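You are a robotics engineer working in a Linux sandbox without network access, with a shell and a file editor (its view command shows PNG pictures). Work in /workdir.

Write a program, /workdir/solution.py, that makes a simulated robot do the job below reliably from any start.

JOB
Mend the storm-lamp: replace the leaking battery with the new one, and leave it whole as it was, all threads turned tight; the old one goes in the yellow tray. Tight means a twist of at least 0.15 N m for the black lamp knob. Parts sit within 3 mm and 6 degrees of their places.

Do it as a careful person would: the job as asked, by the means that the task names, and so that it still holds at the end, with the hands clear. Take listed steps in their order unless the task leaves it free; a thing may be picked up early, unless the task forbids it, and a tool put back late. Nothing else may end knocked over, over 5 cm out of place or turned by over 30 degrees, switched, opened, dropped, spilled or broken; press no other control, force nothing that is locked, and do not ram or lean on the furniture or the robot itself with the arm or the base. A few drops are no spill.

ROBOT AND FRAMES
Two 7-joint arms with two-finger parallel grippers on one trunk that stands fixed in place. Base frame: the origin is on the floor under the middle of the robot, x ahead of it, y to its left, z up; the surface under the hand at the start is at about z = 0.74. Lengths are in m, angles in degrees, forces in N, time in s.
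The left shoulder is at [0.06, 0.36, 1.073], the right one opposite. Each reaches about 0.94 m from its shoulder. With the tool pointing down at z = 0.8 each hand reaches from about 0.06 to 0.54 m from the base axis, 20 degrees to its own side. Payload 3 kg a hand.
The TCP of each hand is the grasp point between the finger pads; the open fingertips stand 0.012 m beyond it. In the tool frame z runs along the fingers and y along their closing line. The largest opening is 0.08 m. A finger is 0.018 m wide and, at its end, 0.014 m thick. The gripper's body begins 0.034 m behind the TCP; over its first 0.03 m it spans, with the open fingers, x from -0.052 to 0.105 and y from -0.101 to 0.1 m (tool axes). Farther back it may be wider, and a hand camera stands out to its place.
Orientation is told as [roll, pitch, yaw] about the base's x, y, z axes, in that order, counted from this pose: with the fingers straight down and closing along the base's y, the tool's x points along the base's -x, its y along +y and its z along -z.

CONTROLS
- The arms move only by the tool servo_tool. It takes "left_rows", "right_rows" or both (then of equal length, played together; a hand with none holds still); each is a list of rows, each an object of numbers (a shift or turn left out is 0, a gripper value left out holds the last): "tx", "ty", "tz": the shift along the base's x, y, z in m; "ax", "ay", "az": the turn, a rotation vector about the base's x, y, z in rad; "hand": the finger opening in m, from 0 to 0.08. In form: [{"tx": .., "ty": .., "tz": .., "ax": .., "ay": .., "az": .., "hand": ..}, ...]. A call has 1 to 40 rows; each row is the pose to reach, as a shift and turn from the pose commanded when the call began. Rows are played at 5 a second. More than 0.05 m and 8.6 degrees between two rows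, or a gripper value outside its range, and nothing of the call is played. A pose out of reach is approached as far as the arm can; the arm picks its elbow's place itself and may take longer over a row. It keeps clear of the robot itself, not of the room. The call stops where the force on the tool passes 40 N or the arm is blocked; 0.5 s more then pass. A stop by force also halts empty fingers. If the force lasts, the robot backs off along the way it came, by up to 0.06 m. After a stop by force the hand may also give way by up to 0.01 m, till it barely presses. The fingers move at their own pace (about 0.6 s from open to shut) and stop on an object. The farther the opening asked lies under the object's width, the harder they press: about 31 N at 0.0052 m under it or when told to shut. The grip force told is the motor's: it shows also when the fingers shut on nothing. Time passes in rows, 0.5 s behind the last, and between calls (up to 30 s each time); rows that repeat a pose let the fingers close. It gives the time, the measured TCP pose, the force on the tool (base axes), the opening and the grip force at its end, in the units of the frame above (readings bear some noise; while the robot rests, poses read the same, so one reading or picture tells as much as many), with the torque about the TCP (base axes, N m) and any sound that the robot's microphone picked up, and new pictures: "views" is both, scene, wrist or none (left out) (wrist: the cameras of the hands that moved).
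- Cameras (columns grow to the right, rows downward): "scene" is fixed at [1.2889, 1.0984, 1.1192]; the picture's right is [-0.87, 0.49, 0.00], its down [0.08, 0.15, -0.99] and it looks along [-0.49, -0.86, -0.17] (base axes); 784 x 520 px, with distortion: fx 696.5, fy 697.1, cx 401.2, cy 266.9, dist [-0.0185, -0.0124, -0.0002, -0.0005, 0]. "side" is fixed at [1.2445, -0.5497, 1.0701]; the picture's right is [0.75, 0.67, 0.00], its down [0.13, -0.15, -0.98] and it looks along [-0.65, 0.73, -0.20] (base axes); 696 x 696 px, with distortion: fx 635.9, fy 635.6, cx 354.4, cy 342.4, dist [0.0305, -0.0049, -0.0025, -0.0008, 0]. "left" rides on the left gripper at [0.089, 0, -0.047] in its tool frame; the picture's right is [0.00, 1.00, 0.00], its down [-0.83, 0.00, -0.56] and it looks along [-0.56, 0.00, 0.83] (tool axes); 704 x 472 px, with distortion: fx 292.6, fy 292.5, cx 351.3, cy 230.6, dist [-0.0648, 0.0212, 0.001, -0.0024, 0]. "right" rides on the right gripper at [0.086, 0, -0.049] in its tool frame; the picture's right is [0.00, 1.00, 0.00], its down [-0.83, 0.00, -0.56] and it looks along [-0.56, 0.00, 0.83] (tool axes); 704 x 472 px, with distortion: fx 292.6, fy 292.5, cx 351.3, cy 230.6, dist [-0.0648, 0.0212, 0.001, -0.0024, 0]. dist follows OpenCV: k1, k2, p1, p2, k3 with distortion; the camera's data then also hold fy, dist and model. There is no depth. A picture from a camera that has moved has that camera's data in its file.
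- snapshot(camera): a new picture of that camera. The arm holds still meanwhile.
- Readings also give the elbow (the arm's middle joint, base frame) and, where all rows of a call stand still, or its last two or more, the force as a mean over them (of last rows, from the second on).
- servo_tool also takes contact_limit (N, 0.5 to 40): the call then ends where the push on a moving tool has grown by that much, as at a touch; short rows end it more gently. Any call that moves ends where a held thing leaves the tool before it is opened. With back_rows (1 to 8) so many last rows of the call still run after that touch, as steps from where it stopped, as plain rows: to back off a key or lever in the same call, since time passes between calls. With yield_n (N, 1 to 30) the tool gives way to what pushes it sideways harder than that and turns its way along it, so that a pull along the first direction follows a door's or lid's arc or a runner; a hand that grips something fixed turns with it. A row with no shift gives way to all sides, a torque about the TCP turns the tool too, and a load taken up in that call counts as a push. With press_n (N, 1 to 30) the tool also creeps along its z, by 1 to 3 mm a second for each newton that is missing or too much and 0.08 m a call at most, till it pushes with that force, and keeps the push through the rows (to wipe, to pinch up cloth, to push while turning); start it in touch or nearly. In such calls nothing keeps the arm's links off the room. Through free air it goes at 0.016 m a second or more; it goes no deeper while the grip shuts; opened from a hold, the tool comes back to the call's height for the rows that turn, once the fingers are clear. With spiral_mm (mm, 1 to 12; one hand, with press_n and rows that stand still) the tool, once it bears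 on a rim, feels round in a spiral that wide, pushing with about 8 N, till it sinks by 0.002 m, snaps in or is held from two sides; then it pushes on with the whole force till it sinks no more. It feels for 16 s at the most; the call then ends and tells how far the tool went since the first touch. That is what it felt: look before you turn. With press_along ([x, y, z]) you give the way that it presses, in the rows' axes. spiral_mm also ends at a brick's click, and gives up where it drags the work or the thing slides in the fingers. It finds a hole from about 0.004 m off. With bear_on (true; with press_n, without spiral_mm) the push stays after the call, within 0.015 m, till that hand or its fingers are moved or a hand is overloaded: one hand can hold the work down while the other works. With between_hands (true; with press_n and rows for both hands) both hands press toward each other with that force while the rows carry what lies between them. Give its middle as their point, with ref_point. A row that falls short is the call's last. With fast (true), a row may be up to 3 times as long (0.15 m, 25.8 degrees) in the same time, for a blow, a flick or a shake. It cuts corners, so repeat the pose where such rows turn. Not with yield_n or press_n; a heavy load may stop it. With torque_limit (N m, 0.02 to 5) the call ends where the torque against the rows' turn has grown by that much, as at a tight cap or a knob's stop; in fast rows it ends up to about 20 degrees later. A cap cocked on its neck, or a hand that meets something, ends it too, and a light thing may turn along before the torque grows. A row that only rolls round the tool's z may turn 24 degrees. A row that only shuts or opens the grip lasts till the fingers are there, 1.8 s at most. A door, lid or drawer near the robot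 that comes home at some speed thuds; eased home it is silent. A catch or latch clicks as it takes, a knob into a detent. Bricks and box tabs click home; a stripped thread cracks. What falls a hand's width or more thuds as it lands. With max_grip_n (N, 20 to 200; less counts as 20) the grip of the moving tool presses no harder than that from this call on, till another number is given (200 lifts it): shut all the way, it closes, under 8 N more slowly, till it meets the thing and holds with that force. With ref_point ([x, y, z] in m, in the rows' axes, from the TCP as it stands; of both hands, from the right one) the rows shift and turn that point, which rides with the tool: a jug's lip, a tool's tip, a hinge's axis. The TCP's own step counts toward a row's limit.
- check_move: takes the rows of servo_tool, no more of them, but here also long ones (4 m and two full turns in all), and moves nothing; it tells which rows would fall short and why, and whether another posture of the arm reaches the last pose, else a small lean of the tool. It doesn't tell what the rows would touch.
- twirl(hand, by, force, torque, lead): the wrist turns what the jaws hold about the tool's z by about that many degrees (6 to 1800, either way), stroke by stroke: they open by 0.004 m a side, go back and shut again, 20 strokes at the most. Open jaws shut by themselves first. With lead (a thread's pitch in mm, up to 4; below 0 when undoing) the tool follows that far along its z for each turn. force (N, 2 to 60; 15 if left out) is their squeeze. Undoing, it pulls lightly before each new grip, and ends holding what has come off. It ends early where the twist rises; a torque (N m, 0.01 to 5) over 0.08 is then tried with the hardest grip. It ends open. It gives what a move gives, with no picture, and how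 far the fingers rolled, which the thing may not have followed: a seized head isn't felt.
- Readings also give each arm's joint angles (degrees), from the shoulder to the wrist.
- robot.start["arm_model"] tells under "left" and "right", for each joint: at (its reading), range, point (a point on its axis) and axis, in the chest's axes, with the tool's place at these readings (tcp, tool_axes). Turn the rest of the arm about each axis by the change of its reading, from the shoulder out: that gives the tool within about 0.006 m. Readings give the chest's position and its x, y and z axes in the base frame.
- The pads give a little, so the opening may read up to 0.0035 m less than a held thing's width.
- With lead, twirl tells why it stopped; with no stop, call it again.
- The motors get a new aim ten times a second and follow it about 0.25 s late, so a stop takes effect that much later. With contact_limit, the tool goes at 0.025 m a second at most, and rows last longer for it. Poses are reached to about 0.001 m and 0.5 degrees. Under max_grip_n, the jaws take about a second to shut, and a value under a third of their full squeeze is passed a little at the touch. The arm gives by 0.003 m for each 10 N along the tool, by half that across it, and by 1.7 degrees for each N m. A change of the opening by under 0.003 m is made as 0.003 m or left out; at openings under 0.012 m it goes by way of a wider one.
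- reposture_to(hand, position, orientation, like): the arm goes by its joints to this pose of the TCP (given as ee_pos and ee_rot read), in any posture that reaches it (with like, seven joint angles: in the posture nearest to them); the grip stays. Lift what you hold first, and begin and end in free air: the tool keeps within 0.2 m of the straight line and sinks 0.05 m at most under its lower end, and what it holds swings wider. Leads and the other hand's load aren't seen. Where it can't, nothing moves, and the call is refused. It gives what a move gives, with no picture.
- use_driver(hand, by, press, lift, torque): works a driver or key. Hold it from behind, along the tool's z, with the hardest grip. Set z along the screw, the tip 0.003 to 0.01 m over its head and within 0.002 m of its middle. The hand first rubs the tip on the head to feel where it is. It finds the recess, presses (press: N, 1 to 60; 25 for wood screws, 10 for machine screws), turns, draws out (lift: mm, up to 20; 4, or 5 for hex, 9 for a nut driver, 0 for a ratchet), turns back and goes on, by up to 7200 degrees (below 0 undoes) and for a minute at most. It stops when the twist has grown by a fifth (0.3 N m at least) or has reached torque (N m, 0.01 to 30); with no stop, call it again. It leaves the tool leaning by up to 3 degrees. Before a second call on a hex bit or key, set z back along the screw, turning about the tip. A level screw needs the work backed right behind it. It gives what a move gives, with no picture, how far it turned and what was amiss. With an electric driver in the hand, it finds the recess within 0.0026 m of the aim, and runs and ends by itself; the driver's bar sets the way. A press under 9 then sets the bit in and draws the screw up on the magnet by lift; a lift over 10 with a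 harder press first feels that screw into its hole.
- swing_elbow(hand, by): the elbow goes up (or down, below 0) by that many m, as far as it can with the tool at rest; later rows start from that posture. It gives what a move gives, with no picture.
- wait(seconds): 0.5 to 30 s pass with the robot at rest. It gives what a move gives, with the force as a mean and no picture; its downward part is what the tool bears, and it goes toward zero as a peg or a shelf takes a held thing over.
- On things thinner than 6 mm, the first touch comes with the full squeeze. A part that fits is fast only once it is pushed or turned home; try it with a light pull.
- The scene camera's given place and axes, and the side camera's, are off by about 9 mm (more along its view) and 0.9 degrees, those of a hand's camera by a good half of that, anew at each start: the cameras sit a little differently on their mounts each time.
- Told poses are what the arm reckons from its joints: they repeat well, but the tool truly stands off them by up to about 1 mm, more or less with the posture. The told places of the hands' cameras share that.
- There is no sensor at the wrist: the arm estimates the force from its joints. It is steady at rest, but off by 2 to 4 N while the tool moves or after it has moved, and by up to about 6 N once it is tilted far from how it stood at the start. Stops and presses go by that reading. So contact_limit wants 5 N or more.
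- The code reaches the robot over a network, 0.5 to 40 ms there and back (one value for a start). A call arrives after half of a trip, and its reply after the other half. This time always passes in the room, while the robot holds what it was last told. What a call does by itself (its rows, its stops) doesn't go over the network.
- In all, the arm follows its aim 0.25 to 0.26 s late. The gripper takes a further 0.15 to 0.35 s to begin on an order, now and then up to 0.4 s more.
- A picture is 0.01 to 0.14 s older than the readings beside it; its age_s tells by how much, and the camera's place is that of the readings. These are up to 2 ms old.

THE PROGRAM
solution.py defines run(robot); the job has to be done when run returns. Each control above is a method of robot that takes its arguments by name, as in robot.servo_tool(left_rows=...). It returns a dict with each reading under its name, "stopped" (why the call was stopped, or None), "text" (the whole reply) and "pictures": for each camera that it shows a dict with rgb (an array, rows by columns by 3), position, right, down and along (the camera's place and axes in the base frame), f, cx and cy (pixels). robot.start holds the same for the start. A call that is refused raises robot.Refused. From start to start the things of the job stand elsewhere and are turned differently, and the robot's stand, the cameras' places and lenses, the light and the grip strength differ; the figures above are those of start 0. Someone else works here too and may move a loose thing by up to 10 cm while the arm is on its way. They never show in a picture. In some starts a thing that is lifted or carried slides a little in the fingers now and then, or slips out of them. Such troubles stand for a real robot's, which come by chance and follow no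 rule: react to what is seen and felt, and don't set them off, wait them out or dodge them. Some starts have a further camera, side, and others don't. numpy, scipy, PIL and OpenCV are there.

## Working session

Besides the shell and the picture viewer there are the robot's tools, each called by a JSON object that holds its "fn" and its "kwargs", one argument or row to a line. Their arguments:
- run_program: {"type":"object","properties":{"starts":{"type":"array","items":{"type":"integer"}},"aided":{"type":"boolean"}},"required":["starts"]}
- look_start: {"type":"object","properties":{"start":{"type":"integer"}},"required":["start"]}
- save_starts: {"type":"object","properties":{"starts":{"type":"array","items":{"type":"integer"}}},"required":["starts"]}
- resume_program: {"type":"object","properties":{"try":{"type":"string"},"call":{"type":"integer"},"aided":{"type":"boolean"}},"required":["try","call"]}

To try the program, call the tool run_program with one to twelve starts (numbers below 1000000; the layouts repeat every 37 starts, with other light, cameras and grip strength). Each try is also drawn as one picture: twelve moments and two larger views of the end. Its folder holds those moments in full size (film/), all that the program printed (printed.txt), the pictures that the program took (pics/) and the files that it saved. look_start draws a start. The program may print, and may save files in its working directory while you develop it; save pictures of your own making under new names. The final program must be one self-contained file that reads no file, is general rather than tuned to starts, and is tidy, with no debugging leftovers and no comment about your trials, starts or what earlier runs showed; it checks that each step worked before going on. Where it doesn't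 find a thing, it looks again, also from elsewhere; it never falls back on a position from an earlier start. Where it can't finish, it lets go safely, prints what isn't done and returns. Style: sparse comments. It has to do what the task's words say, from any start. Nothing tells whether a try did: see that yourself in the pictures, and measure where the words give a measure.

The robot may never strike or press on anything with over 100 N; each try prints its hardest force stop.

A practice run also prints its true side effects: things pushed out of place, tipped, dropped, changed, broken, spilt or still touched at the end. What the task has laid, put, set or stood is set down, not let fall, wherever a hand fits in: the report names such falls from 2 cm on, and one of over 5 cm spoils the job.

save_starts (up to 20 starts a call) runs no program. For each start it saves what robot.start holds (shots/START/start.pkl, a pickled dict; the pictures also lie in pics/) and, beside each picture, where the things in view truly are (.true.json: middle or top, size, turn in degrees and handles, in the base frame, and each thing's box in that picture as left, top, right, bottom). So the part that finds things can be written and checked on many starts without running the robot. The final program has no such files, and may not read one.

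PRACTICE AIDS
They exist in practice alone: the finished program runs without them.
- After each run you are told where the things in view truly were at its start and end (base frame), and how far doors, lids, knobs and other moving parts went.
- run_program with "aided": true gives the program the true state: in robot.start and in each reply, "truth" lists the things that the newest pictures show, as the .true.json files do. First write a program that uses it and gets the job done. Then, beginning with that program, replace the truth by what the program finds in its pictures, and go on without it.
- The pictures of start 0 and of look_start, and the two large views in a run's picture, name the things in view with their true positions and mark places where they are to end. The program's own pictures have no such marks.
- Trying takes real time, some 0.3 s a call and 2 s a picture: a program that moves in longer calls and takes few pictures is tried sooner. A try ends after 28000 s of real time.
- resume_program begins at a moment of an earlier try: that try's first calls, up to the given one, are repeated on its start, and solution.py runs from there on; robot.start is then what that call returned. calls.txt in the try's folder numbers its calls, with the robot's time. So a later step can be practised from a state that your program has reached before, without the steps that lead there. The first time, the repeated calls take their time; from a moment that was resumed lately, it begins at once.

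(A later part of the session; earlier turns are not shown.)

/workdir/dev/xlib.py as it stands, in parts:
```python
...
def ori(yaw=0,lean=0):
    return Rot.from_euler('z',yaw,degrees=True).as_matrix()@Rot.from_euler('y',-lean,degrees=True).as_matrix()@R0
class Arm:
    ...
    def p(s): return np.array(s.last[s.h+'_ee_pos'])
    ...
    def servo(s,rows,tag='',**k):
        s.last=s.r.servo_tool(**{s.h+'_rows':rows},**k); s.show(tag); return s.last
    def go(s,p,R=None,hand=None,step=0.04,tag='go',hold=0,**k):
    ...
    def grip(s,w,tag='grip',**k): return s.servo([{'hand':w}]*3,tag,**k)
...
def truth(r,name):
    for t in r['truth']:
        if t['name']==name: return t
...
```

```bash
cd /workdir && cat src/60_job.py dev/h_log.py
```

```text
# ---------------------------------------------------------------- the job

Grip = namedtuple("Grip", "pose width force cost")


def round_grips(height, width, leans, force=200):
    return [Grip(pose(height * UP, tool(yaw, lean)), width, force, abs(lean - leans[0]) / 60)
            for lean in leans for yaw in range(0, 360, 15)]


TOP_GRIPS = [Grip(pose(0.025 * UP, tool(yaw, lean)), 0.026 if yaw % 180 else 0.04, 200, abs(lean) / 200)
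             for lean in (0, 15, -15, 30, -30, 45) for yaw in range(0, 360, 90)]
POCKET_GRIP = Grip(pose((0.003, 0, 0.026), tool(180, -35)), 0.04, 200, 0)
GRIPS = {"knob": round_grips(0.017, 0.028, [0]), "hood": round_grips(0.0338, 0.03, [0, 12, -12]),
         "globe": round_grips(0.069, 0.058, [38], force=20), "housing": round_grips(0.093, 0.024, [38]),
         "base": round_grips(0.168, 0.006, [0])}
# From how far back the camera sees the lamp past a held part.
PEEK = {"knob": 0.0, "hood": 0.04, "globe": 0.05, "housing": 0.09}
PITCH, THREAD, TIGHT = 0.001, 0.006, 0.25
SWEEPS = (270, 180, 120)


class Place:
    """Where a thing stands. The hand comes from back behind it, sinks by rise, and may then roll by sweep."""

    def __init__(self, T, support=None, rise=0.06, back=0.0, sweep=0, cost=0.0):
        self.T, self.support, self.rise, self.back, self.sweep, self.cost = T, support, rise, back, sweep, cost

    @property
    def pose(self):
        return self.support.pose @ self.T if self.support else self.T

    def line(self, grip):
        at = self.pose @ grip
        above = raised(at, self.rise)
        rolled = [turned(at, self.sweep * k / 3) for k in (1, 2, 3) if self.sweep]
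        return [shifted(above, -self.back * unit(at[:3, 0] * [1, 1, 0])), above, at] + rolled


class Job:
    def __init__(self, robot):
        self.robot, self.scene = robot, Scene()
        self.things = self.scene.bodies
        self.arms = [Arm(robot, side, self.scene) for side in ("left", "right")]
        self.near = None
        self.reserved = np.zeros((0, 4))

    def closest(self, name):
        return min(self.arms, key=lambda arm: norm(arm.kin.shoulder[:2] - self.things[name].xy))

    def use(self, arm):
        for other in self.arms:
            if other is not arm:
                other.rest()
        return arm

    # ---- planning

    def seat(self, name, yaw=0.0, sweep=0, lift=0.0, cost=0.0):
        base = self.things["base"]
        if name == "base":
            return Place(pose(), base, 0.04, sweep=sweep, cost=cost)
        if "battery" in name:
            return Place(turned(pose(), yaw) @ self.scene.seats.get(name, POCKET), base, 0.028, -0.06, cost=cost)
        T = raised(turned(self.scene.seats[name], yaw), lift)
        return Place(T, base, max(ROD_TOP + 0.012 - T[2, 3], 0.04), PEEK[name], sweep, cost)

    def place_of(self, name, sweep=0):
        if name in ["base"] + self.scene.stack:
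            return self.seat(name, sweep=sweep, cost=(270 - abs(sweep)) / 400 if sweep else 0)
        return Place(pose(), self.things[name])

    def skip(self, name, place):
        return ["table", name] + (["base"] + self.scene.stack) * (place.support is self.things["base"])

    def effort(self, arm, name, place, grip):
        return place.cost + arm.cost(place.line(grip.pose), self.skip(name, place), min(grip.width + FINGER_ROOM, 0.08))

    def plan(self, arm, name, grips, places=(), sweeps=(0,)):
        """The best grip, the way to take the thing with it, and the best of the places to put it."""
        picks = []
        for here in (self.place_of(name, sweep) for sweep in sweeps):
            if not picks or min(p[0] for p in picks) > here.cost + 0.3:
                picks += [(grip.cost + self.effort(arm, name, here, grip), grip, here) for grip in grips]
        picks.sort(key=lambda pick: pick[0])
        best, choice = (np.inf, None) if places or not np.isfinite(picks[0][0]) else (0, (*picks[0][1:], None))
        for rank, (spent, grip, here) in enumerate(picks):
            for tried, place in enumerate(sorted(places, key=lambda place: place.cost)):
                if spent + place.cost + 0.15 + 0.002 * tried + 0.02 * rank >= best:
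                    break
                total = spent + self.effort(arm, name, place, grip)
                if total < best:
                    best, choice = total, (grip, here, place)
        if choice is None:
            raise Trouble(f"the {arm.side} arm can't move the {name} where it has to go")
        return choice

    def table_places(self, name, arms, reserved=()):
        body = self.things[name]
        spots, cost = self.scene.free_spots(body, reserved)
        reach = np.max([norm(spots[:, :2] - arm.kin.shoulder[:2]) for arm in arms], 0)
        cost += 0.8 * norm(spots[:, :2] - self.things["base"].xy) + 3 * np.maximum(reach - 0.7, 0)
        return [Place(pose(spots[i], rot("z", yaw)), cost=cost[i])
                for i in np.argsort(cost)[:150] for yaw in range(0, 360, 45)]

    def choose_bench(self):
        """A place where a battery changes between the grip for the pocket and a grip from above, by either arm."""
        arms = [self.near, self.closest("tray"), self.closest("new battery")]
        best, bench = np.inf, None
        for tried, place in enumerate(self.table_places("new battery", arms)):
            if place.cost + 0.4 + 0.001 * tried >= best:
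                break
            total = self.effort(self.near, "new battery", place, POCKET_GRIP)
            for arm in dict.fromkeys(arms):
                least = np.inf
                for grip in TOP_GRIPS:
                    if total + grip.cost < best and grip.cost + 0.2 < least:
                        least = min(least, grip.cost + self.effort(arm, "new battery", place, grip) - place.cost)
                total += least
            if total < best:
                best, bench = total, place
        if bench is None:
            raise Trouble("there is no room on the table to hand the batteries over")
        return bench

    def pocket_turn(self):
        """By how much the base had best be turned for the hand to get at the pocket."""
        costs = {yaw: self.effort(self.near, "old battery", self.seat("old battery", yaw), POCKET_GRIP)
                 for yaw in range(-180, 180, 10)}
        return min(costs, key=lambda yaw: 0.4 * (yaw != 0) * ("old battery" in self.things) + abs(yaw) / 2000
                   + np.mean([min(costs[wrap(yaw + slip)], 2) for slip in (-10, 0, 0, 10)]) + costs[yaw] / 2)

    def reserve_room(self):
        """Note where the hands will be for the batteries, so that no part is parked there."""
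        parts = {name: self.things.pop(name) for name in self.scene.stack}
        try:
            pocket, bench = self.seat("old battery", self.pocket_turn()), self.choose_bench()
        finally:
            self.things.update(parts)
        hand = self.near.hand_spheres(0.062)
        self.reserved = np.vstack(
            [np.column_stack([apply(T, hand[:, :3]), hand[:, 3] + 0.025]) for place in (pocket, bench)
             for T in place.line(POCKET_GRIP.pose)]
            + [(*T[:2, 3], TABLE + 0.09, 0.125) for T in (bench.pose, self.things["tray"].pose, self.things["new battery"].pose)])

    # ---- taking and putting

    def seize(self, arm, name, grips, places=list, sweeps=(0,)):
        """Shut the fingers on a thing; tell the grip, the way back from it and the place chosen for it."""
        body = self.things[name]
        for _ in range(6):
            grip, here, there = self.plan(arm, name, grips, places(), sweeps)
            opening = min(grip.width + FINGER_ROOM, 0.08)
            arm.set_fingers(opening)
            arm.travel(here.line(grip.pose), self.skip(name, here), opening)
            before, view = body.pose, arm.look()
            self.scene.track(arm, body, view)
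            if name == "new battery":
                self.scene.read_print(body, view)
            if apart(before @ grip.pose, body.pose @ grip.pose) > 0.015 or abs(wrap(heading(body.pose) - heading(before))) > 10:
                continue
            _, above, at = here.line(grip.pose)[:3]
            arm.glide(above)
            if arm.feel_way(at) and self.scene.locate(body, [arm.look()]) and apart(at, here.pose @ grip.pose) < 0.005:
                arm.feel_way(here.pose @ grip.pose)
                if arm.grasp(grip.width, grip.force):
                    return grip, here, there
                arm.set_fingers(opening)
            self.withdraw(arm, here)
        raise Trouble(f"the {name} could not be gripped")

    def withdraw(self, arm, place):
        back, above, _ = Place(arm.pose, None, place.rise, place.back).line(pose())
        if not arm.feel_way(above, limit=12) and apart(arm.pose, above) > 0.006:
            raise Trouble(f"the {arm.side} hand is caught on its way up")
        if place.back < 0:
            arm.glide(back)

    def comes_free(self, arm, name, grip):
        """Lift a gripped part a little off the lamp; put it down again if the lamp comes along."""
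        start = arm.pose
        arm.hold(self.things[name], grip.pose)
        self.scene.stack.remove(name)
        arm.feel_way(raised(start, 0.007), 0.002, limit=15)
        lift = arm.pose[2, 3] - start[2, 3]
        if lift > 0.004 and not self.scene.lamp_rise(arm.look(), lift):
            return True
        arm.feel_way(start, 0.002)
        arm.held = None
        self.scene.stack.append(name)
        return False

    def lower(self, arm, place):
        """Bring the held thing down on its place, feeling for it and trying again beside a miss."""
        body = arm.held
        for nudge in np.vstack([np.zeros((3, 3)), 0.0015 * circle(4), 0.0025 * circle(6)]):
            arm.travel(place.line(inverse(arm.in_hand)), self.skip(body.name, place))
            view = arm.look()
            self.scene.check_hold(arm, view)
            if place.support and self.scene.track(arm, place.support, view) > 0.015:
                continue
            _, above, at = (shifted(T, nudge) for T in place.line(inverse(arm.in_hand))[:3])
            arm.glide(above)
            if arm.feel_way(raised(at, 0.012)):
                arm.feel_way(raised(at, -0.001), 0.002)
            if arm.pose[2, 3] - at[2, 3] < (0.003 if place.support is self.things["base"] else 0.012):
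                return
            self.withdraw(arm, Place(None, None, above[2, 3] - arm.pose[2, 3], place.back))
        raise Trouble(f"the {body.name} does not go into its place")

    def put(self, arm, place):
        body = arm.held
        self.lower(arm, place)
        arm.release()
        body.pose = place.pose
        if place.support is self.things["base"]:
            self.scene.stack.append(body.name)
        self.withdraw(arm, place)
        self.scene.track(arm, body, arm.look())

    def transfer(self, arm, name, grips, places):
        grip, here, there = self.seize(self.use(arm), name, grips, places)
        if name == "old battery" and name in self.scene.stack and not self.comes_free(arm, name, grip):
            raise Trouble("the old battery sticks in its pocket")
        if name in self.scene.stack:
            self.scene.stack.remove(name)
        arm.hold(self.things[name], grip.pose)
        self.withdraw(arm, here)
        self.put(arm, there)

    def parking(self, name):
        return lambda: self.table_places(name, [self.near], self.reserved)

    # ---- steps

    def take_stock(self):
        scene, views = self.scene, [View(self.robot.start["pictures"][arm.side], arm) for arm in self.arms]
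        for arm in self.arms:
            arm.glide(raised(arm.pose, max(1.15 - arm.pose[2, 3], 0.002)), 0.045)
        arms = sorted(self.arms, key=lambda arm: abs(arm.pose[1, 3]))
        arms[1].rest()
        scene.survey(arms, views, ["base", "leaflet"], ["base", "leaflet"])
        scene.floor = TABLE + 0.15
        near = self.near = self.closest("base")
        grip, here, _ = self.plan(near, "knob", GRIPS["knob"], sweeps=SWEEPS)
        for part in (1, 0.5, 0):
            near.travel([raised(turned(here.pose @ grip.pose, part * here.sweep), 0.05)])
            views.append(near.look())
        for arm in sorted(self.arms, key=lambda arm: arm is not near):
            for reach in (30, 6) if arm is near else (12,):
                fit(scene.lamp, [v for v in views if v.arm is arm], [], SLIDING[:2] + FIXED[2:] if arm is near else FIXED,
                    reach, calibrate=True)
            arm.doubt = 0.002
        scene.locate(self.things["leaflet"], views)
        near.rest()
        scene.survey(arms, views, ["tray", "board", "new battery"], ["tray", "new battery"])
        map_table(scene, views)
        self.reserve_room()

    def wind_back(self, arm, grip, sweep, lift):
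        """Let go of the knob, roll back and grip it anew, so far over its seat."""
        arm.set_fingers(grip.width + 0.014)
        arm.roll(-sweep)
        arm.glide(pose(apply(self.seat("knob", lift=lift).pose, grip.pose[:3, 3]), tool(heading(arm.pose))))
        if not arm.grasp(grip.width):
            raise Trouble("the knob is not between the fingers")

    def unscrew(self):
        arm = self.use(self.near)
        grip, here, _ = self.seize(arm, "knob", GRIPS["knob"], sweeps=SWEEPS)
        arm.roll(here.sweep, 8, press_n=20)
        for turns in np.arange(here.sweep, 14 * 360, here.sweep) / 360:
            if turns * PITCH > THREAD and self.comes_free(arm, "knob", grip):
                self.withdraw(arm, here)
                return
            self.wind_back(arm, grip, here.sweep, min(turns * PITCH, THREAD))
            arm.roll(here.sweep, lead=PITCH)
        raise Trouble("the knob does not come off")

    def park_held(self, arm):
        name, grip = arm.held.name, Grip(inverse(arm.in_hand), arm.held_width, 0, 0)
        best, choice = np.inf, None
        for tried, place in enumerate(self.parking(name)()):
            if place.cost + 0.15 + 0.002 * tried >= best:
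                break
            total = self.effort(arm, name, place, grip)
            if total < best:
                best, choice = total, place
        if choice is None:
            raise Trouble(f"there is no room for the {name}")
        self.put(arm, choice)

    def turn_base(self, by):
        arm, base = self.use(self.near), self.things["base"]
        goal = heading(base.pose) + by
        for _ in range(5):
            by = wrap(goal - heading(base.pose))
            if abs(by) < 4:
                return
            grip, here, _ = self.seize(arm, "base", GRIPS["base"], sweeps=(by, by / 2))
            arm.hold(base, grip.pose)
            arm.feel_way(raised(arm.pose, 0.004), 0.002, limit=15)
            arm.roll(here.sweep, 8)
            arm.feel_way(raised(arm.pose, -0.0045), 0.002, limit=12)
            arm.release()
            base.pose = upright(*base.xy, heading(base.pose))
            self.scene.restack()
            self.withdraw(arm, here)
            self.scene.track(arm, base, arm.look())
        raise Trouble("the base could not be turned")

    def open_pocket(self):
        arm, base = self.use(self.near), self.things["base"]
        for sides in range(3):
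            options = [pose(base.pose[:3, 3] + 0.23 * UP, tool(yaw + 20 * sides, 20)) for yaw in range(0, 360, 60)]
            arm.travel([min(options, key=lambda T: arm.cost([T]))])
            view = arm.look()
            if self.scene.track(arm, base, view) < np.inf and self.scene.find_pocket(view):
                return self.turn_base(self.pocket_turn())
        raise Trouble("the old battery is not to be seen")

    def discard(self):
        name, tray = "old battery", self.things["tray"]
        self.transfer(self.near, name, [POCKET_GRIP], lambda: [self.choose_bench()])
        self.transfer(self.closest("tray"), name, TOP_GRIPS,
                      lambda: [Place(pose(TRAY_FLOOR * UP, rot("z", yaw)), tray) for yaw in range(0, 360, 15)])

    def insert(self):
        name, bench = "new battery", self.choose_bench()
        for _ in range(4):
            self.transfer(self.closest(name), name, TOP_GRIPS,
                          lambda: [Place(turned(bench.pose, yaw), cost=abs(yaw) / 100) for yaw in range(-180, 180, 15)])
            if self.effort(self.near, name, self.place_of(name), POCKET_GRIP) < 0.8:
                break
        self.transfer(self.near, name, [POCKET_GRIP], lambda: [self.seat(name)])
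        self.turn_base(-heading(self.things["base"].pose))

    def mount(self, name):
        self.transfer(self.near, name, GRIPS[name],
                      lambda: [self.seat(name, yaw, cost=1.0 * bool(yaw)) for yaw in range(0, 360, 30)])

    def screw_on(self):
        arm, knob = self.use(self.near), self.things["knob"]
        grip, here, there = self.seize(arm, "knob", GRIPS["knob"], lambda: [
            self.seat("knob", yaw, -sweep, THREAD, (270 - sweep) / 400) for sweep in SWEEPS for yaw in range(0, 360, 15)])
        arm.hold(knob, grip.pose)
        self.withdraw(arm, here)
        self.lower(arm, there)
        arm.held = None
        self.scene.stack.append("knob")
        self.scene.restack()
        turned_so_far, firm = 0, 0
        while firm < 2:
            if turned_so_far > 14 * 360:
                raise Trouble("the knob does not get tight")
            start = heading(arm.pose)
            stopped = arm.roll(-40 if firm else there.sweep, 2 if firm else 7, press_n=20, torque_limit=TIGHT)
            firm = firm + 1 if stopped and arm.torque[2] > 0.7 * TIGHT else 0
            sweep = (start - heading(arm.pose) + 30) % 360 - 30
            turned_so_far += max(sweep, 20)
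            if firm < 2:
                self.wind_back(arm, grip, -sweep, 0 if firm else max(THREAD - turned_so_far / 360 * PITCH, 0))
        arm.release()
        self.withdraw(arm, Place(None))

    def steps(self):
        yield "finding the things", self.take_stock
        yield "unscrewing the knob", self.unscrew
        yield "parking the knob", lambda: self.park_held(self.near)
        for name in ("hood", "globe", "housing"):
            yield f"taking the {name} off", lambda: self.transfer(self.near, name, GRIPS[name], self.parking(name))
        yield "getting at the pocket", self.open_pocket
        yield "putting the old battery in the tray", self.discard
        yield "putting the new battery in", self.insert
        for name in ("housing", "globe", "hood"):
            yield f"putting the {name} back", lambda: self.mount(name)
        yield "tightening the knob", self.screw_on


def run(robot):
    job = Job(robot)
    for title, step in job.steps():
        print(title)
        step()
    for arm in job.arms:
        arm.rest()


# ======== dev harness
import pickle, sys, time, traceback
np.set_printoptions(precision=1, suppress=True, linewidth=200)
NAMES={'storm lamp base':'base','red lamp housing':'housing','frosted lamp globe':'globe','red lamp hood':'hood','black lamp knob':'knob','leaking battery':'old battery','new battery':'new battery','yellow tray':'tray','storm lamp leaflet':'leaflet','battery board':'board'}
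LOG=dict(shots=[],truth={},t=0,n=0)
def say(*a): print(f"[{LOG['n']} {LOG['t']:.0f}s]",*a)
def callers(k=3):
    f=sys._getframe(2); out=[]
    while f and len(out)<k:
        if not f.f_code.co_name.startswith(('<','w_','call')): out.append(f.f_code.co_name)
        f=f.f_back
    return '<'.join(out)
class Spy:
    def __init__(s,r): s.r=r; s.Refused=r.Refused; s.start=r.start
    def __getattr__(s,name):
        def call(**k):
            LOG['n']+=1
            try: r=getattr(s.r,name)(**k)
            except s.r.Refused as e: say('REFUSED',name,callers(4),e); raise
            LOG['t']=r.get('t',LOG['t'])
            if name=='snapshot': LOG['truth']={NAMES[t['name']]:t for t in r.get('truth') or [] if t['name'] in NAMES}; LOG['pic']=r['pictures'][k['camera']]
            else:
                ex=[x for x in r['text'].split('\n') if x.strip() and not x.startswith(('t:','left_','right_','chest')) and 'joints allow' not in x]
                side=k.get('hand') or ('left' if 'left_rows' in k else 'right')
                if r['stopped'] or ex or 'press_n' in k: say(name,callers(4),r['stopped'],ex,r[side+'_ee_pos'],r[side+'_ee_rot'],'F',r[side+'_force'],'Tz',r[side+'_wrist_torque'][2],'o',r[side+'_opening'])
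            return r
        return call
def off(b):
    t=LOG['truth'].get(b.name)
    if not t: return f'{b.name} ?'
    return f"{b.name} {(apply(b.pose,t['size'][2]/2*UP)-t['centre'])*1000} yaw {wrap(heading(b.pose)-t['yaw']):.0f} tilt {tilt(b.pose):.1f}/{t['tilt']}"
def wrap_method(cls,name):
    def deco(f):
        old=getattr(cls,name); setattr(cls,name,lambda *a,**k:f(old,*a,**k))
    return deco
@wrap_method(Arm,'look')
def w_look(old,a):
    v=old(a); p=dict(LOG['pic']); p['rgb']=cv2.imencode('.png',np.asarray(p['rgb']))[1]
    LOG['shots'].append(dict(pic=p,n=LOG['n'],tag=callers(3),side=a.side,T=a.pose,opening=a.opening,mount=a.mount,held=a.held and a.held.name,bodies={n:b.pose for n,b in a.world.bodies.items()},stack=list(a.world.stack),truth=LOG['truth']))
    return v
FITS=[]; _fit=fit
def fit(*a,**k):
    q=_fit(*a,**k); FITS.append((round(float(q[0])),round(float(q[1]),2))); return q
@wrap_method(Scene,'locate')
def w_locate(old,s,b,views,*a):
    FITS.clear(); T=b.pose; t0=time.process_time(); r=old(s,b,views,*a)
    say('#%d'%(len(LOG['shots'])-1),callers(2),'' if r else 'NOT FOUND',f'moved {apart(T,b.pose)*1000:.1f}',off(b),FITS[:4],max(FITS,default=0),f'{time.process_time()-t0:.1f}'); return r
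@wrap_method(Scene,'check_hold')
def w_hold(old,s,a,v):
    FITS.clear(); H=a.in_hand; old(s,a,v); D=inverse(H)@a.in_hand
    say('#%d'%(len(LOG['shots'])-1),'hold',D[:3,3]*1000,np.degrees(rotvec(D[:3,:3])),off(a.held),FITS)
@wrap_method(Scene,'lamp_rise')
def w_rise(old,s,v,l):
    FITS.clear(); r=old(s,v,l); say('lamp_rise',r,round(l*1000,1),FITS,LOG['truth'].get('base')); return r
@wrap_method(Scene,'find_pocket')
def w_pocket(old,s,v):
    FITS.clear(); r=old(s,v); say('pocket',r,FITS,r and off(s.bodies['old battery'])); return r
@wrap_method(Arm,'grasp')
def w_grasp(old,a,w,*r):
    ok=old(a,w,*r)
    if not ok or 'wind_back' not in callers(1): say('grasp',ok,a.opening,w)
    return ok
@wrap_method(Job,'lower')
def w_lower(old,j,a,p):
    old(j,a,p); say('lowered',a.held.name,(a.held.pose[:3,3]-p.pose[:3,3])*1000,'F',a.force,'at',p.pose[:2,3].round(3).tolist())
_run=run
def run(robot):
    t0=time.process_time()
    try: _run(Spy(robot))
    except Exception: traceback.print_exc(file=sys.stdout)
    say('end cpu',round(time.process_time()-t0)); pickle.dump(dict(shots=LOG['shots']),open('log.pkl','wb'))
```

```bash
cd /workdir && cat runs/020_start7/printed.txt | cut -c1-260 && cat runs/020_start7/calls.txt | cut -c1-200 | head -90; ls runs/020_start7
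```

```text
finding the things
[18 21s] #5 discover<survey  moved 705.0 base [-0.5 -8.1  2.2] yaw 57 tilt 0.0/0 [(558, 0.58), (57, 0.05), (78, 0.12)] (558, 0.58) 0.8
[18 21s] #5 discover<survey  moved 1017.4 leaflet ? [(293, 0.63)] (293, 0.63) 2.8
[29 41s] #8 take_stock<run  moved 7.8 leaflet [ 8.1 -4.2 -1.3] yaw 0 tilt 0.0/0 [(509, 0.74), (508, 0.74)] (509, 0.74) 1.5
[31 48s] #8 discover<survey  moved 768.0 tray [ 0.1  1.7 -0.5] yaw -180 tilt 0.0/0 [(257, 0.91), (153, 0.52), (135, 0.47)] (257, 0.91) 0.4
[31 48s] #8 discover<survey  moved 910.9 board [ 0.8 -0.3  0.9] yaw 180 tilt 0.0/0 [(349, 0.95), (135, 0.38), (200, 0.51)] (349, 0.95) 0.6
[31 48s] #8 discover<survey  moved 888.2 new battery [ 1.2 -0.4  1.1] yaw 0 tilt 0.0/0 [(148, 0.87), (75, 0.46), (56, 0.34)] (148, 0.87) 0.9
unscrewing the knob
[35 58s] #9 track<seize  moved 0.9 knob [ 0.  -0.3  1.9] yaw 57 tilt 0.0/0 [(234, 0.88), (234, 0.88), (8, 0.03), (20, 0.08)] (234, 0.88) 0.2
[38 61s] #10 seize<unscrew  moved 1.2 knob [ 0.6 -0.2  3. ] yaw 57 tilt 0.0/0 [(273, 0.85), (273, 0.85), (11, 0.04), (19, 0.06)] (273, 0.85) 0.2
[40 64s] grasp True 0.0269 0.028
[41 68s] servo_tool servo<roll<unscrew<run None [] [0.6919, -0.1342, 0.9305] [-0.3, 0.0, 89.8] F [-5.6, -4.4, 19.8] Tz -0.13 o 0.0269
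[42 72s] servo_tool servo<roll<unscrew<run None [] [0.6921, -0.1345, 0.9306] [0.2, 0.5, -135.1] F [-5.1, -4.7, 21.8] Tz -0.12 o 0.0269
[82 138s] grasp False 0.0238 0.028
Traceback (most recent call last):
  File "solution.py", line 1473, in run
    try: _run(Spy(robot))
         ~~~~^^^^^^^^^^^^
  File "solution.py", line 1400, in run
    step()
    ~~~~^^
  File "solution.py", line 1292, in unscrew
    self.wind_back(arm, grip, here.sweep, min(turns * PITCH, THREAD))
    ~~~~~~~~~~~~~~^^^^^^^^^^^^^^^^^^^^^^^^^^^^^^^^^^^^^^^^^^^^^^^^^^^
  File "solution.py", line 1282, in wind_back
    raise Trouble("the knob is not between the fingers")
<run_path>.Trouble: the knob is not between the fingers
[82 138s] end cpu 12
1 1.3 s servo_tool
2 2.2 s servo_tool
3 3.9 s reposture_to
4 6.0 s reposture_to
5 6.0 s snapshot
6 8.0 s reposture_to
7 8.0 s snapshot
8 10.5 s reposture_to
9 11.4 s reposture_to
10 11.4 s snapshot
11 13.8 s reposture_to
12 15.3 s reposture_to
13 15.4 s snapshot
14 17.3 s reposture_to
15 17.4 s snapshot
16 19.8 s reposture_to
17 20.9 s reposture_to
18 20.9 s snapshot
19 28.6 s reposture_to
20 30.6 s reposture_to
21 30.7 s snapshot
22 32.9 s reposture_to
23 34.8 s reposture_to
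24 35.8 s reposture_to
25 35.9 s snapshot
26 37.8 s reposture_to
27 40.0 s reposture_to
28 41.1 s reposture_to
29 41.2 s snapshot
30 45.6 s reposture_to
31 47.5 s reposture_to
32 54.2 s servo_tool
33 56.4 s reposture_to
34 57.8 s reposture_to
35 57.8 s snapshot
36 58.8 s servo_tool
37 61.1 s servo_tool
38 61.2 s snapshot
39 62.4 s servo_tool
40 63.7 s servo_tool
41 67.6 s servo_tool
42 71.6 s servo_tool
43 74.2 s servo_tool
44 76.2 s servo_tool
45 78.1 s servo_tool
46 78.8 s servo_tool
47 80.7 s servo_tool
48 82.7 s servo_tool
49 84.6 s servo_tool
50 86.0 s servo_tool
51 87.9 s servo_tool
52 89.8 s servo_tool
53 90.6 s servo_tool
54 92.0 s servo_tool
55 93.9 s servo_tool
56 95.8 s servo_tool
57 97.0 s servo_tool
58 99.0 s servo_tool
59 100.9 s servo_tool
60 101.7 s servo_tool
61 103.0 s servo_tool
62 104.9 s servo_tool
63 106.9 s servo_tool
64 108.0 s servo_tool
65 110.0 s servo_tool
66 111.9 s servo_tool
67 112.7 s servo_tool
68 114.0 s servo_tool
69 116.0 s servo_tool
70 117.9 s servo_tool
71 120.1 s servo_tool
72 122.1 s servo_tool
73 124.0 s servo_tool
74 124.8 s servo_tool
75 126.1 s servo_tool
76 128.1 s servo_tool
77 130.0 s servo_tool
78 131.7 s servo_tool
79 133.6 s servo_tool
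80 135.7 s servo_tool
81 136.4 s servo_tool
82 138.2 s servo_tool
calls.txt
film
film.png
log.pkl
pics
printed.txt
solution.py
```

```bash
cd /workdir && cat dev/xlib.py dev/fake.py dev/vlib.py dev/db.py; ls runs
```

```text
import numpy as np, pickle, time
from scipy.spatial.transform import Rotation as Rot
np.set_printoptions(precision=4,suppress=True,linewidth=200)
R0=np.diag([-1.,1.,-1.])
def orient(roll=0,pitch=0,yaw=0): return Rot.from_euler('xyz',[roll,pitch,yaw],degrees=True).as_matrix()@R0
def ori(yaw=0,lean=0):
    return Rot.from_euler('z',yaw,degrees=True).as_matrix()@Rot.from_euler('y',-lean,degrees=True).as_matrix()@R0
class Arm:
    def __init__(s,robot,h):
        s.r=robot; s.h=h; s.last=robot.start; s.n=0
    @property
    def p(s): return np.array(s.last[s.h+'_ee_pos'])
    @property
    def R(s): return orient(*s.last[s.h+'_ee_rot'])
    def show(s,tag,full=False):
        l=s.last;h=s.h
        print(tag,'t',l['t'],'p',l[h+'_ee_pos'],'r',l[h+'_ee_rot'],'F',l[h+'_force'],'T',l[h+'_wrist_torque'],'o',l[h+'_opening'],'g',l[h+'_grip_force'],'stop',l['stopped'])
        known=('t:','left_','right_','chest')
        ex=[x for x in l['text'].split('\n') if not x.startswith(known) and 'joints allow' not in x]
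        if ex: print('     ',ex)
        if full: print('    q',l[h+'_joint angles'],'elb',l[h+'_elbow'])
    def servo(s,rows,tag='',**k):
        s.last=s.r.servo_tool(**{s.h+'_rows':rows},**k); s.show(tag); return s.last
    def go(s,p,R=None,hand=None,step=0.04,tag='go',hold=0,**k):
        d=np.array(p)-s.p; a=np.zeros(3) if R is None else Rot.from_matrix(R@s.R.T).as_rotvec()
        n=max(1,int(np.ceil(max(np.linalg.norm(d)/step,np.degrees(np.linalg.norm(a))/8))))
        rows=[]
        for i in range(1,n+1):
            f=i/n; r=dict(tx=d[0]*f,ty=d[1]*f,tz=d[2]*f,ax=a[0]*f,ay=a[1]*f,az=a[2]*f)
            if hand is not None: r['hand']=hand
            rows.append({k_:float(v) for k_,v in r.items()})
        rows+= [rows[-1]]*hold
        return s.servo(rows,tag,**k)
    def grip(s,w,tag='grip',**k): return s.servo([{'hand':w}]*3,tag,**k)
    def snap(s,name,cam=None):
        r=s.r.snapshot(camera=cam or s.h)
        pic=r['pictures'][cam or s.h]
        d={k:v for k,v in s.last.items() if k!='pictures'}
        pickle.dump(dict(pic=pic,state=d,truth=r.get('truth'),keys=list(r)),open(f'{name}.pkl','wb'))
        return r
def truth(r,name):
    for t in r['truth']:
        if t['name']==name: return t
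def tr(r,*names):
    for t in r['truth']:
        if not names or any(n in t['name'] for n in names): print('      T',t['name'],t.get('centre',t.get('top')),t.get('size'),'yaw',t.get('yaw'),'tilt',t.get('tilt'),t.get('foot_top_z'),{k:v for k,v in t.items() if k not in('name','centre','top','size','yaw','tilt','foot_top_z','box','corners','own_corners')})
"""Planning-only dry run: kinematic robot, vision replaced by truth."""
from vlib import *
import traceback
START=pickle.load(open('/workdir/shots/0/start.pkl','rb'))
class Refused(Exception): pass
class Fake:
    Refused=Refused
    def __init__(s,n):
        s.start=pickle.load(open(f'/workdir/shots/{n%37}/start.pkl','rb')); s.st=dict(s.start); s.st['stopped']=None; s.calls=0; s.job=None; s.mingap=1; s.tight=0; s.warn=[]
    def arm(s,side): return [a for a in s.job.arms if a.side==side][0]
    def set(s,side,T,q):
        s.st[side+'_ee_pos']=T[:3,3].tolist(); s.st[side+'_ee_rot']=Rotation.from_matrix(T[:3,:3]@DOWN).as_euler('xyz',degrees=True).tolist(); s.st[side+'_joint angles']=q.tolist()
    def reposture_to(s,hand,position,orientation,like):
        s.calls+=1; s.set(hand,pose(position,Rotation.from_euler('xyz',orientation,degrees=True).as_matrix()@DOWN),np.array(like)); s.st['stopped']=None; return dict(s.st)
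    def servo_tool(s,**k):
        s.calls+=1; side='left' if 'left_rows' in k else 'right'; a=s.arm(side); T0=a.pose; q=a.q[None]; s.st['stopped']=None
        for r in k[side+'_rows']:
            T=pose(T0[:3,3]+[r.get(x,0) for x in('tx','ty','tz')],rotmat([r.get(x,0) for x in('ax','ay','az')])@T0[:3,:3]); q,ok=a.kin.follow(q,T)
            if not ok[0] or a.kin.slack(q[0])<0: s.warn.append(('reach',round(float(a.kin.slack(q[0]))),sys._getframe(3).f_code.co_name)); break
            s.set(side,T,q[0])
            if 'hand' in r: s.st[side+'_opening']=r['hand'] or s.width
        if 'torque_limit' in k:
            s.tight+=1
            if s.tight>3: s.st['stopped']='torque'; s.st[side+'_wrist_torque']=[0,0,.3]
        return dict(s.st)
class V0:
    def __init__(s,*a): s.arm=a[-1]
def dry(n,verbose=False):
    G=vars(sys.modules["vlib"]); th=layout(n); R=Fake(n); job=Job(R); R.job=job; sc=job.scene
    G['View']=V0; Arm.look=lambda a:V0(a); G['fit']=lambda *a,**k:(100,1)
    def grasp(a,w,f=200): R.width=w; a.set_fingers(0); return True
    Arm.grasp=grasp
    inv={v:k for k,v in NAMES.items()}
    def discover(s,name,views):
        t=th.get(inv[name]) or (dict(centre=th['scrap']['top'],yaw=th['scrap']['yaw']) if name=='tray' else None)
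        if t is None: return False
        s.bodies[name]=Body(name,upright(*t['centre'][:2],t['yaw']*(name!='base'),t['centre'][2]-.017 if name=='new battery' else TABLE))
        if name=='base':
            for k in s.stack: s.bodies[k]=Body(k,pose())
            s.restack()
        return True
    Scene.discover=discover; Scene.locate=lambda *a,**k:True; Scene.check_hold=lambda *a:None; Scene.lamp_rise=lambda *a:False; Scene.read_print=lambda *a:None
    def fp(s,view):
        seat=turned(pose(),th['storm lamp base']['yaw'])@POCKET; s.seats.update({'old battery':seat,'new battery':seat}); s.bodies['old battery']=Body('old battery',pose()); s.stack.append('old battery'); s.restack(); return True
    Scene.find_pocket=fp
    def mt(w,views):
        g=level_grid(w.LOW,w.HIGH,w.CELL,TABLE); A=th['storm lamp base']['centre'][1]>-0.03
        bare=(g[...,0]>.4)&(g[...,1]>(-.40 if A else -.58))&(g[...,1]<(.68 if A else .5)); bare&=np.min([b.distance(g+.003*UP) for b in w.bodies.values()],0)>.012
        t=th.get('small orange t-shirt',dict(centre=[2,2])); d=norm(g[...,:2]-t['centre'][:2]); bare&=d>.115
        w.room=(ndimage.distance_transform_edt(bare)-.5)*w.CELL; w.heaps=(ndimage.distance_transform_edt(~np.stack([(d/.1)**2+(z/.135)**2<1 for z in np.arange(30)*.01],-1))-1)*.01 if d.min()<.1 else None; w.floor=TABLE
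    G['map_table']=mt
    log=[]; plan0=Job.plan
    def plan(s,arm,name,grips,places=(),sweeps=(0,)):
        g,h,t=plan0(s,arm,name,grips,places,sweeps); c=lambda p:round(float(s.effort(arm,name,p,g)-p.cost),2)
        log.append(f"{name[:3]}{'*' if arm is not s.near else ''}{round(h.sweep) or ''}:{c(h)}"+(f">{c(t)}{'+' if t.cost>.95 else ''}" if t else '')); return g,h,t
    job.plan=plan.__get__(job); t0=time.time(); res='ok'; times=[]
    try:
        for title,step in job.steps():
            t1=time.time(); step(); times.append(round(time.time()-t1))
        for a in job.arms: a.rest()
    except Trouble as e:
        res=f'FAIL {title}: {e}'
        if verbose: traceback.print_exc()
    print(n,res,R.calls,'calls',round(time.time()-t0),'s',times,R.warn,'\n     ',' '.join(log),flush=True); return job
if __name__=='__main__':
    for n in sys.argv[1:]: dry(int(n),len(sys.argv)==2)
import sys,pickle,glob,re,time,os; sys.path[:0]=['/workdir','/workdir/dev']
src=''.join(open(f).read() for f in sorted(glob.glob('/workdir/src/*.py'))); exec(compile(src,'src','exec'))
from db import layout
np.set_printoptions(precision=2,suppress=True,linewidth=200)
class FakeArm:
    def __init__(s,side): s.side=side; s.mount=np.eye(4); s.doubt=0.006
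def load(run):
    d=pickle.load(open(f'/workdir/runs/{run}/shots.pkl','rb')); arms={s:FakeArm(s) for s in ('left','right')}; V=[]
    for sh in d['shots']:
        if sh['side'] not in arms: continue
        a=arms[sh['side']]; a.pose=sh['T']; a.opening=sh['opening']; v=View(sh['pic'],a); v.tag=sh['tag']; v.raw=sh['pic']['rgb']; v.shot=sh; V.append(v)
    return V,arms,layout(int(re.search(r'start(\d+)',run).group(1)))
def lamp(T,names=('housing','globe','hood','knob')): return [Body('base',T)]+[Body(n,T@SEATS[n]) for n in names]
def overlay(v,bodies,scene=(),scale=2,crop=None,gamma=0.7,fingers=False):
    im=(255*(v.raw[...,::-1]/255.)**gamma).astype(np.uint8); im=cv2.resize(im,None,fx=scale,fy=scale,interpolation=cv2.INTER_CUBIC); allp=[]
    if fingers:
        u,w=np.meshgrid(np.arange(0,704,4.),np.arange(0,472,4.)); n=cv2.undistortPoints(np.stack([u,w],-1).reshape(-1,1,2),np.array([[v.focal[0],0,v.centre[0]],[0,v.focal[1],v.centre[1]],[0,0,1]]),np.array(v.lens))[:,0]
        P=apply(v.camera,np.column_stack([n,np.ones(len(n))])*0.3); h=~v.clear(P,[])
        for a,b in zip(u.ravel()[h],w.ravel()[h]): cv2.circle(im,(int(a*scale),int(b*scale)),1,(255,200,0),-1)
    for b in bodies:
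        f=v.edges(b,[o for o in list(bodies)+list(scene) if o is not b],2)
        if not f: continue
        uv=v.project(f[0])[0]; m=(f[4]*np.exp(-0.5*(f[3]/0.8)**2)).sum(1); allp.append(uv)
        for p,k in zip(uv,m): cv2.circle(im,tuple(int(x) for x in ((p+0.5)*scale-0.5)*16),int(16*max(1,scale/2.5)),(0,255,0) if k>0.3 else (255,0,255),-1,cv2.LINE_AA,4)
    if crop:
        if allp:
            p=np.vstack(allp); c=(p.min(0)+p.max(0))/2*scale; h=max(np.ptp(p,axis=0).max()*scale/2*1.2,40)
        else: c=np.array([352,236])*scale; h=236*scale
        M=np.array([[crop/2/h,0,crop/2-c[0]*crop/2/h],[0,crop/2/h,crop/2-c[1]*crop/2/h]]); im=cv2.warpAffine(im,M,(crop,crop))
    return im
def sheet(ims,cols,out='/workdir/dev/m.png'):
    ims=list(ims)
    while len(ims)%cols: ims.append(np.zeros_like(ims[0]))
    cv2.imwrite(out,np.vstack([np.hstack(ims[i:i+cols]) for i in range(0,len(ims),cols)]))
RUNS=sorted(os.path.basename(os.path.dirname(f)) for f in glob.glob('/workdir/runs/01[89]_*/shots.pkl'))
NAMES={'storm lamp base':'base','red lamp housing':'housing','frosted lamp globe':'globe','red lamp hood':'hood','black lamp knob':'knob','leaking battery':'old battery','new battery':'new battery','yellow tray':'tray','storm lamp leaflet':'leaflet','battery board':'board'}
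def old7(names,arm=None):
    arm=arm or FakeArm('right'); V=[]
    for n in names:
        d=pickle.load(open(f'/workdir/dev/all/{n}.pkl','rb')); st=d['state']
        arm.pose=pose(st['right_ee_pos'],Rotation.from_euler('xyz',st['right_ee_rot'],degrees=True).as_matrix()@DOWN); arm.opening=st['right_opening']
        v=View(d['pic'],arm); v.raw=d['pic']['rgb']; v.tag=n; v.truth={NAMES[t['name']]:t for t in d['truth'] if t['name'] in NAMES}; V.append(v)
    return V,arm
def true_body(n,t): return Body(n,upright(t['centre'][0],t['centre'][1],t['yaw'],t['foot_top_z'][0]))
import json,glob,pickle,re,os
def build():
    D={}
    for s in range(40):
        for f in glob.glob(f'/workdir/shots/{s}/pics/*.true.json'):
            for t in json.load(open(f))['things']: D.setdefault(s%37,{})[t['name']]=t
    for f in glob.glob('/workdir/runs/01[89]_*/shots.pkl'):
        s=int(re.search(r'start(\d+)',f).group(1))%37
        for n,t in pickle.load(open(f,'rb'))['truth'].items(): D[s].setdefault(n,t)
    def put(s,n,x,y,yaw): D[s].setdefault(n,dict(centre=[x,y,0],yaw=yaw))
    put(7,'storm lamp leaflet',.99,-.221,-78);put(23,'storm lamp leaflet',.974,-.076,-103);put(29,'storm lamp leaflet',1.005,-.077,-85)
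    put(0,'battery board',.79,.397,95);put(3,'battery board',.773,.48,106);put(11,'battery board',.803,.54,101);put(19,'battery board',.828,.509,91);put(34,'battery board',.83,.534,123)
    json.dump(D,open('/workdir/dev/layouts.json','w'))
def layout(s): return json.load(open('/workdir/dev/layouts.json'))[str(s%37)]
if __name__=='__main__': build()
003_start7
004_start7
005_start7
006_start7
007_start7
008_start7
009_start7
010_start7
011_start7
012_start7
013_start7
014_start7
015_start7
016_start7
017_start7
018_start5
018_start7
019_start111
019_start114
019_start118
019_start122
019_start124
019_start130
019_start134
019_start137
019_start140
019_start145
020_start7
```

```bash
cd /workdir && sed -i 's/^SLIDING = .*/SLIDING = (0.01, 0.01, 0, 0, 0, 0)/; s/^TURNING = .*/TURNING = (0.01, 0.01, 0, 0, 0, 5)/' src/50_scene.py && cat > dev/e15.py <<'EOF'
def run(robot):
    a=Arm(robot,'right')
    def st(tag):
        r=robot.snapshot(camera='right'); b=truth(r,'storm lamp base'); k=truth(r,'black lamp knob')
        print('   >>',tag,'tcp',a.p,'knob',k and (k['centre'],k['yaw'],k['tilt']),'base',b and (b['centre'],b['yaw'],b['tilt']))
    def roll(deg,step,lead=0,**k):
        for _ in range(2):
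            n=int(np.ceil(abs(deg)/2/step)); a.servo([{'az':float(np.radians(deg/2*i/n)),'tz':lead*deg/2*i/n/360} for i in range(1,n+1)],'roll',**k)
    st('start'); P=a.p.copy()
    for i,(step,kw) in enumerate([(20,dict(lead=.001)),(20,dict(lead=.001)),(20,dict(press_n=10)),(20,dict(press_n=10)),(20,dict(press_n=10))]):
        a.show=lambda *x:None
        a.grip(0.042); st('opened'); roll(-270,20); a.go([P[0],P[1],.928+.00075*(i+1)],ori(-45)); a.grip(0); st('gripped %s'%a.last['right_opening'])
        del a.show
        roll(270,step,**kw); st('turned %s'%kw)
EOF
cat dev/xlib.py dev/e15.py > solution.py
```

```text
(no output)
```

{"fn": "resume_program", "kwargs": {
  "try": "020_start7",
  "call": 42,
  "aided": true
}}

```text
start 7: the program ran to its end; ended at 134 s after 51 calls; force stops 0; side effects: sl knob is still touched; picture: runs/021_start7/film.png
truly, at the start (base frame, m): storm lamp base middle [0.691, -0.134, 0.831], turned -57.0 degrees; new battery middle [0.818, -0.343, 0.757], turned 2.0 degrees; red lamp housing middle [0.691, -0.134, 0.816], turned -57.0 degrees; frosted lamp globe middle [0.691, -0.134, 0.845], turned -57.0 degrees; red lamp hood middle [0.691, -0.134, 0.893], turned -57.0 degrees; black lamp knob middle [0.691, -0.134, 0.923], turned -57.0 degrees; scrap top [0.759, 0.115, 0.744], turned -100.0 degrees; battery board middle [0.761, -0.499, 0.744], turned -51.0 degrees
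truly, at the end (base frame, m): storm lamp base middle [0.692, -0.134, 0.831], turned -56.0 degrees; new battery middle [0.818, -0.343, 0.757], turned 2.0 degrees; red lamp housing middle [0.692, -0.134, 0.816], turned -56.0 degrees; frosted lamp globe middle [0.692, -0.134, 0.846], turned -56.0 degrees; red lamp hood middle [0.692, -0.134, 0.894], turned -56.0 degrees; black lamp knob middle [0.692, -0.134, 0.928], turned 124.0 degrees; scrap top [0.759, 0.115, 0.744], turned -100.0 degrees; yellow tray middle [0.759, 0.115, 0.751], turned -100.0 degrees; storm lamp leaflet middle [0.99, -0.221, 0.873], turned -78.0 degrees; battery board middle [0.761, -0.499, 0.744], turned -51.0 degrees
-57.0, 0)
   >> gripped 0.0278 tcp [ 0.6917 -0.1346  0.9299] knob ([0.691, -0.134, 0.925], 124.0, 0) base ([0.691, -0.134, 0.831], -57.0, 0)
roll t 94.5 p [0.6918, -0.1346, 0.9302] r [-0.1, -0.1, 90.2] F [2.6, 0.8, 1.4] T [0.0, 0.24, -0.04] o 0.0278 g 26.6 stop None
roll t 96.5 p [0.6915, -0.1347, 0.9309] r [0.0, 0.0, -134.8] F [-1.7, 0.2, 2.3] T [-0.02, -0.36, -0.03] o 0.0278 g 26.8 stop None
   >> turned {'lead': 0.001} tcp [ 0.6915 -0.1347  0.9309] knob ([0.691, -0.134, 0.926], 34.0, 0) base ([0.691, -0.134, 0.831], -57.0, 0)
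   >> opened tcp [ 0.6915 -0.1347  0.9308] knob ([0.691, -0.134, 0.926], 34.0, 0) base ([0.691, -0.134, 0.831], -57.0, 0)
   >> gripped 0.0278 tcp [ 0.6913 -0.1347  0.9309] knob ([0.691, -0.134, 0.926], 34.0, 0) base ([0.691, -0.134, 0.831], -57.0, 0)
roll t 106.3 p [0.6915, -0.1347, 0.9311] r [-0.3, -0.2, 90.2] F [-1.3, -0.8, 9.4] T [-0.2, 0.04, -0.01] o 0.0278 g 27.7 stop None
roll t 108.5 p [0.6914, -0.1347, 0.9314] r [-0.3, -0.1, -134.9] F [-2.3, -1.7, 10.0] T [-0.12, -0.04, 0.0] o 0.0278 g 26.8 stop None
   >> turned {'press_n': 10} tcp [ 0.6914 -0.1347  0.9314] knob ([0.691, -0.134, 0.926], -56.0, 0) base ([0.691, -0.134, 0.831], -57.0, 0)
   >> opened tcp [ 0.6914 -0.1348  0.9315] knob ([0.691, -0.134, 0.926], -56.0, 0) base ([0.691, -0.134, 0.831], -57.0, 0)
   >> gripped 0.0278 tcp [ 0.6917 -0.1345  0.9311] knob ([0.691, -0.134, 0.926], -56.0, 0) base ([0.691, -0.134, 0.831], -57.0, 0)
roll t 118.8 p [0.6918, -0.1345, 0.9314] r [0.0, -0.2, 90.3] F [-2.5, -1.4, 9.5] T [-0.13, 0.12, -0.05] o 0.0278 g 27.1 stop None
roll t 120.9 p [0.6922, -0.1342, 0.9319] r [-0.1, -0.1, -134.8] F [-3.8, -2.5, 13.1] T [-0.2, 0.1, 0.02] o 0.0278 g 27.1 stop None
   >> turned {'press_n': 10} tcp [ 0.6922 -0.1342  0.9319] knob ([0.692, -0.134, 0.927], -146.0, 0) base ([0.692, -0.134, 0.831], -57.0, 0)
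   >> opened tcp [ 0.6922 -0.1338  0.9316] knob ([0.692, -0.134, 0.927], -146.0, 0) base ([0.692, -0.134, 0.831], -57.0, 0)
   >> gripped 0.0278 tcp [ 0.6918 -0.1346  0.9317] knob ([0.692, -0.134, 0.927], -146.0, 0) base ([0.692, -0.134, 0.831], -57.0, 0)
roll t 131.6 p [0.6925, -0.1344, 0.9321] r [0.3, -0.1, 90.1] F [-4.1, -3.8, 9.8] T [-0.12, 0.13, -0.08] o 0.0278 g 27.5 stop None
roll t 133.8 p [0.6923, -0.1346, 0.9323] r [0.3, 0.0, -134.9] F [-2.3, -0.6, 10.2] T [-0.14, 0.1, -0.07] o 0.0278 g 26.9 stop None
   >> turned {'press_n': 10} tcp [ 0.6923 -0.1346  0.9323] knob ([0.692, -0.134, 0.928], 124.0, 0) base ([0.692, -0.134, 0.831], -56.0, 0)
```

```bash
cd /workdir && cat > dev/e15.py <<'EOF'
def run(robot):
    a=Arm(robot,'right'); a.show=lambda *x:None
    def st(tag):
        r=robot.snapshot(camera='right'); b=truth(r,'storm lamp base'); k=truth(r,'black lamp knob')
        print('   >>',tag,'tcp',a.p,'F',a.last['right_force'],'knob',k and (k['centre'],k['yaw'],k['tilt']),'base',b and (b['centre'],b['yaw'],b['tilt']))
    def roll(deg,step,lead=0,**k):
        for _ in range(2):
            n=int(np.ceil(abs(deg)/2/step)); a.servo([{'az':float(np.radians(deg/2*i/n)),'tz':lead*deg/2*i/n/360} for i in range(1,n+1)],'roll',**k)
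    st('start'); P=np.array([.6916,-.1342])
    for i in range(6):
        a.servo([{'hand':.042}]*2); roll(-270,20); a.go([P[0],P[1],.931+.00075*(i+1)],ori(np.round(a.last['right_ee_rot'][2],1))); a.servo([{'hand':0}]*2,max_grip_n=200); st('gripped %s'%a.last['right_opening'])
        roll(270,20,lead=.001); st('turned')
EOF
cat dev/xlib.py dev/e15.py > solution.py
```

```text
(no output)
```

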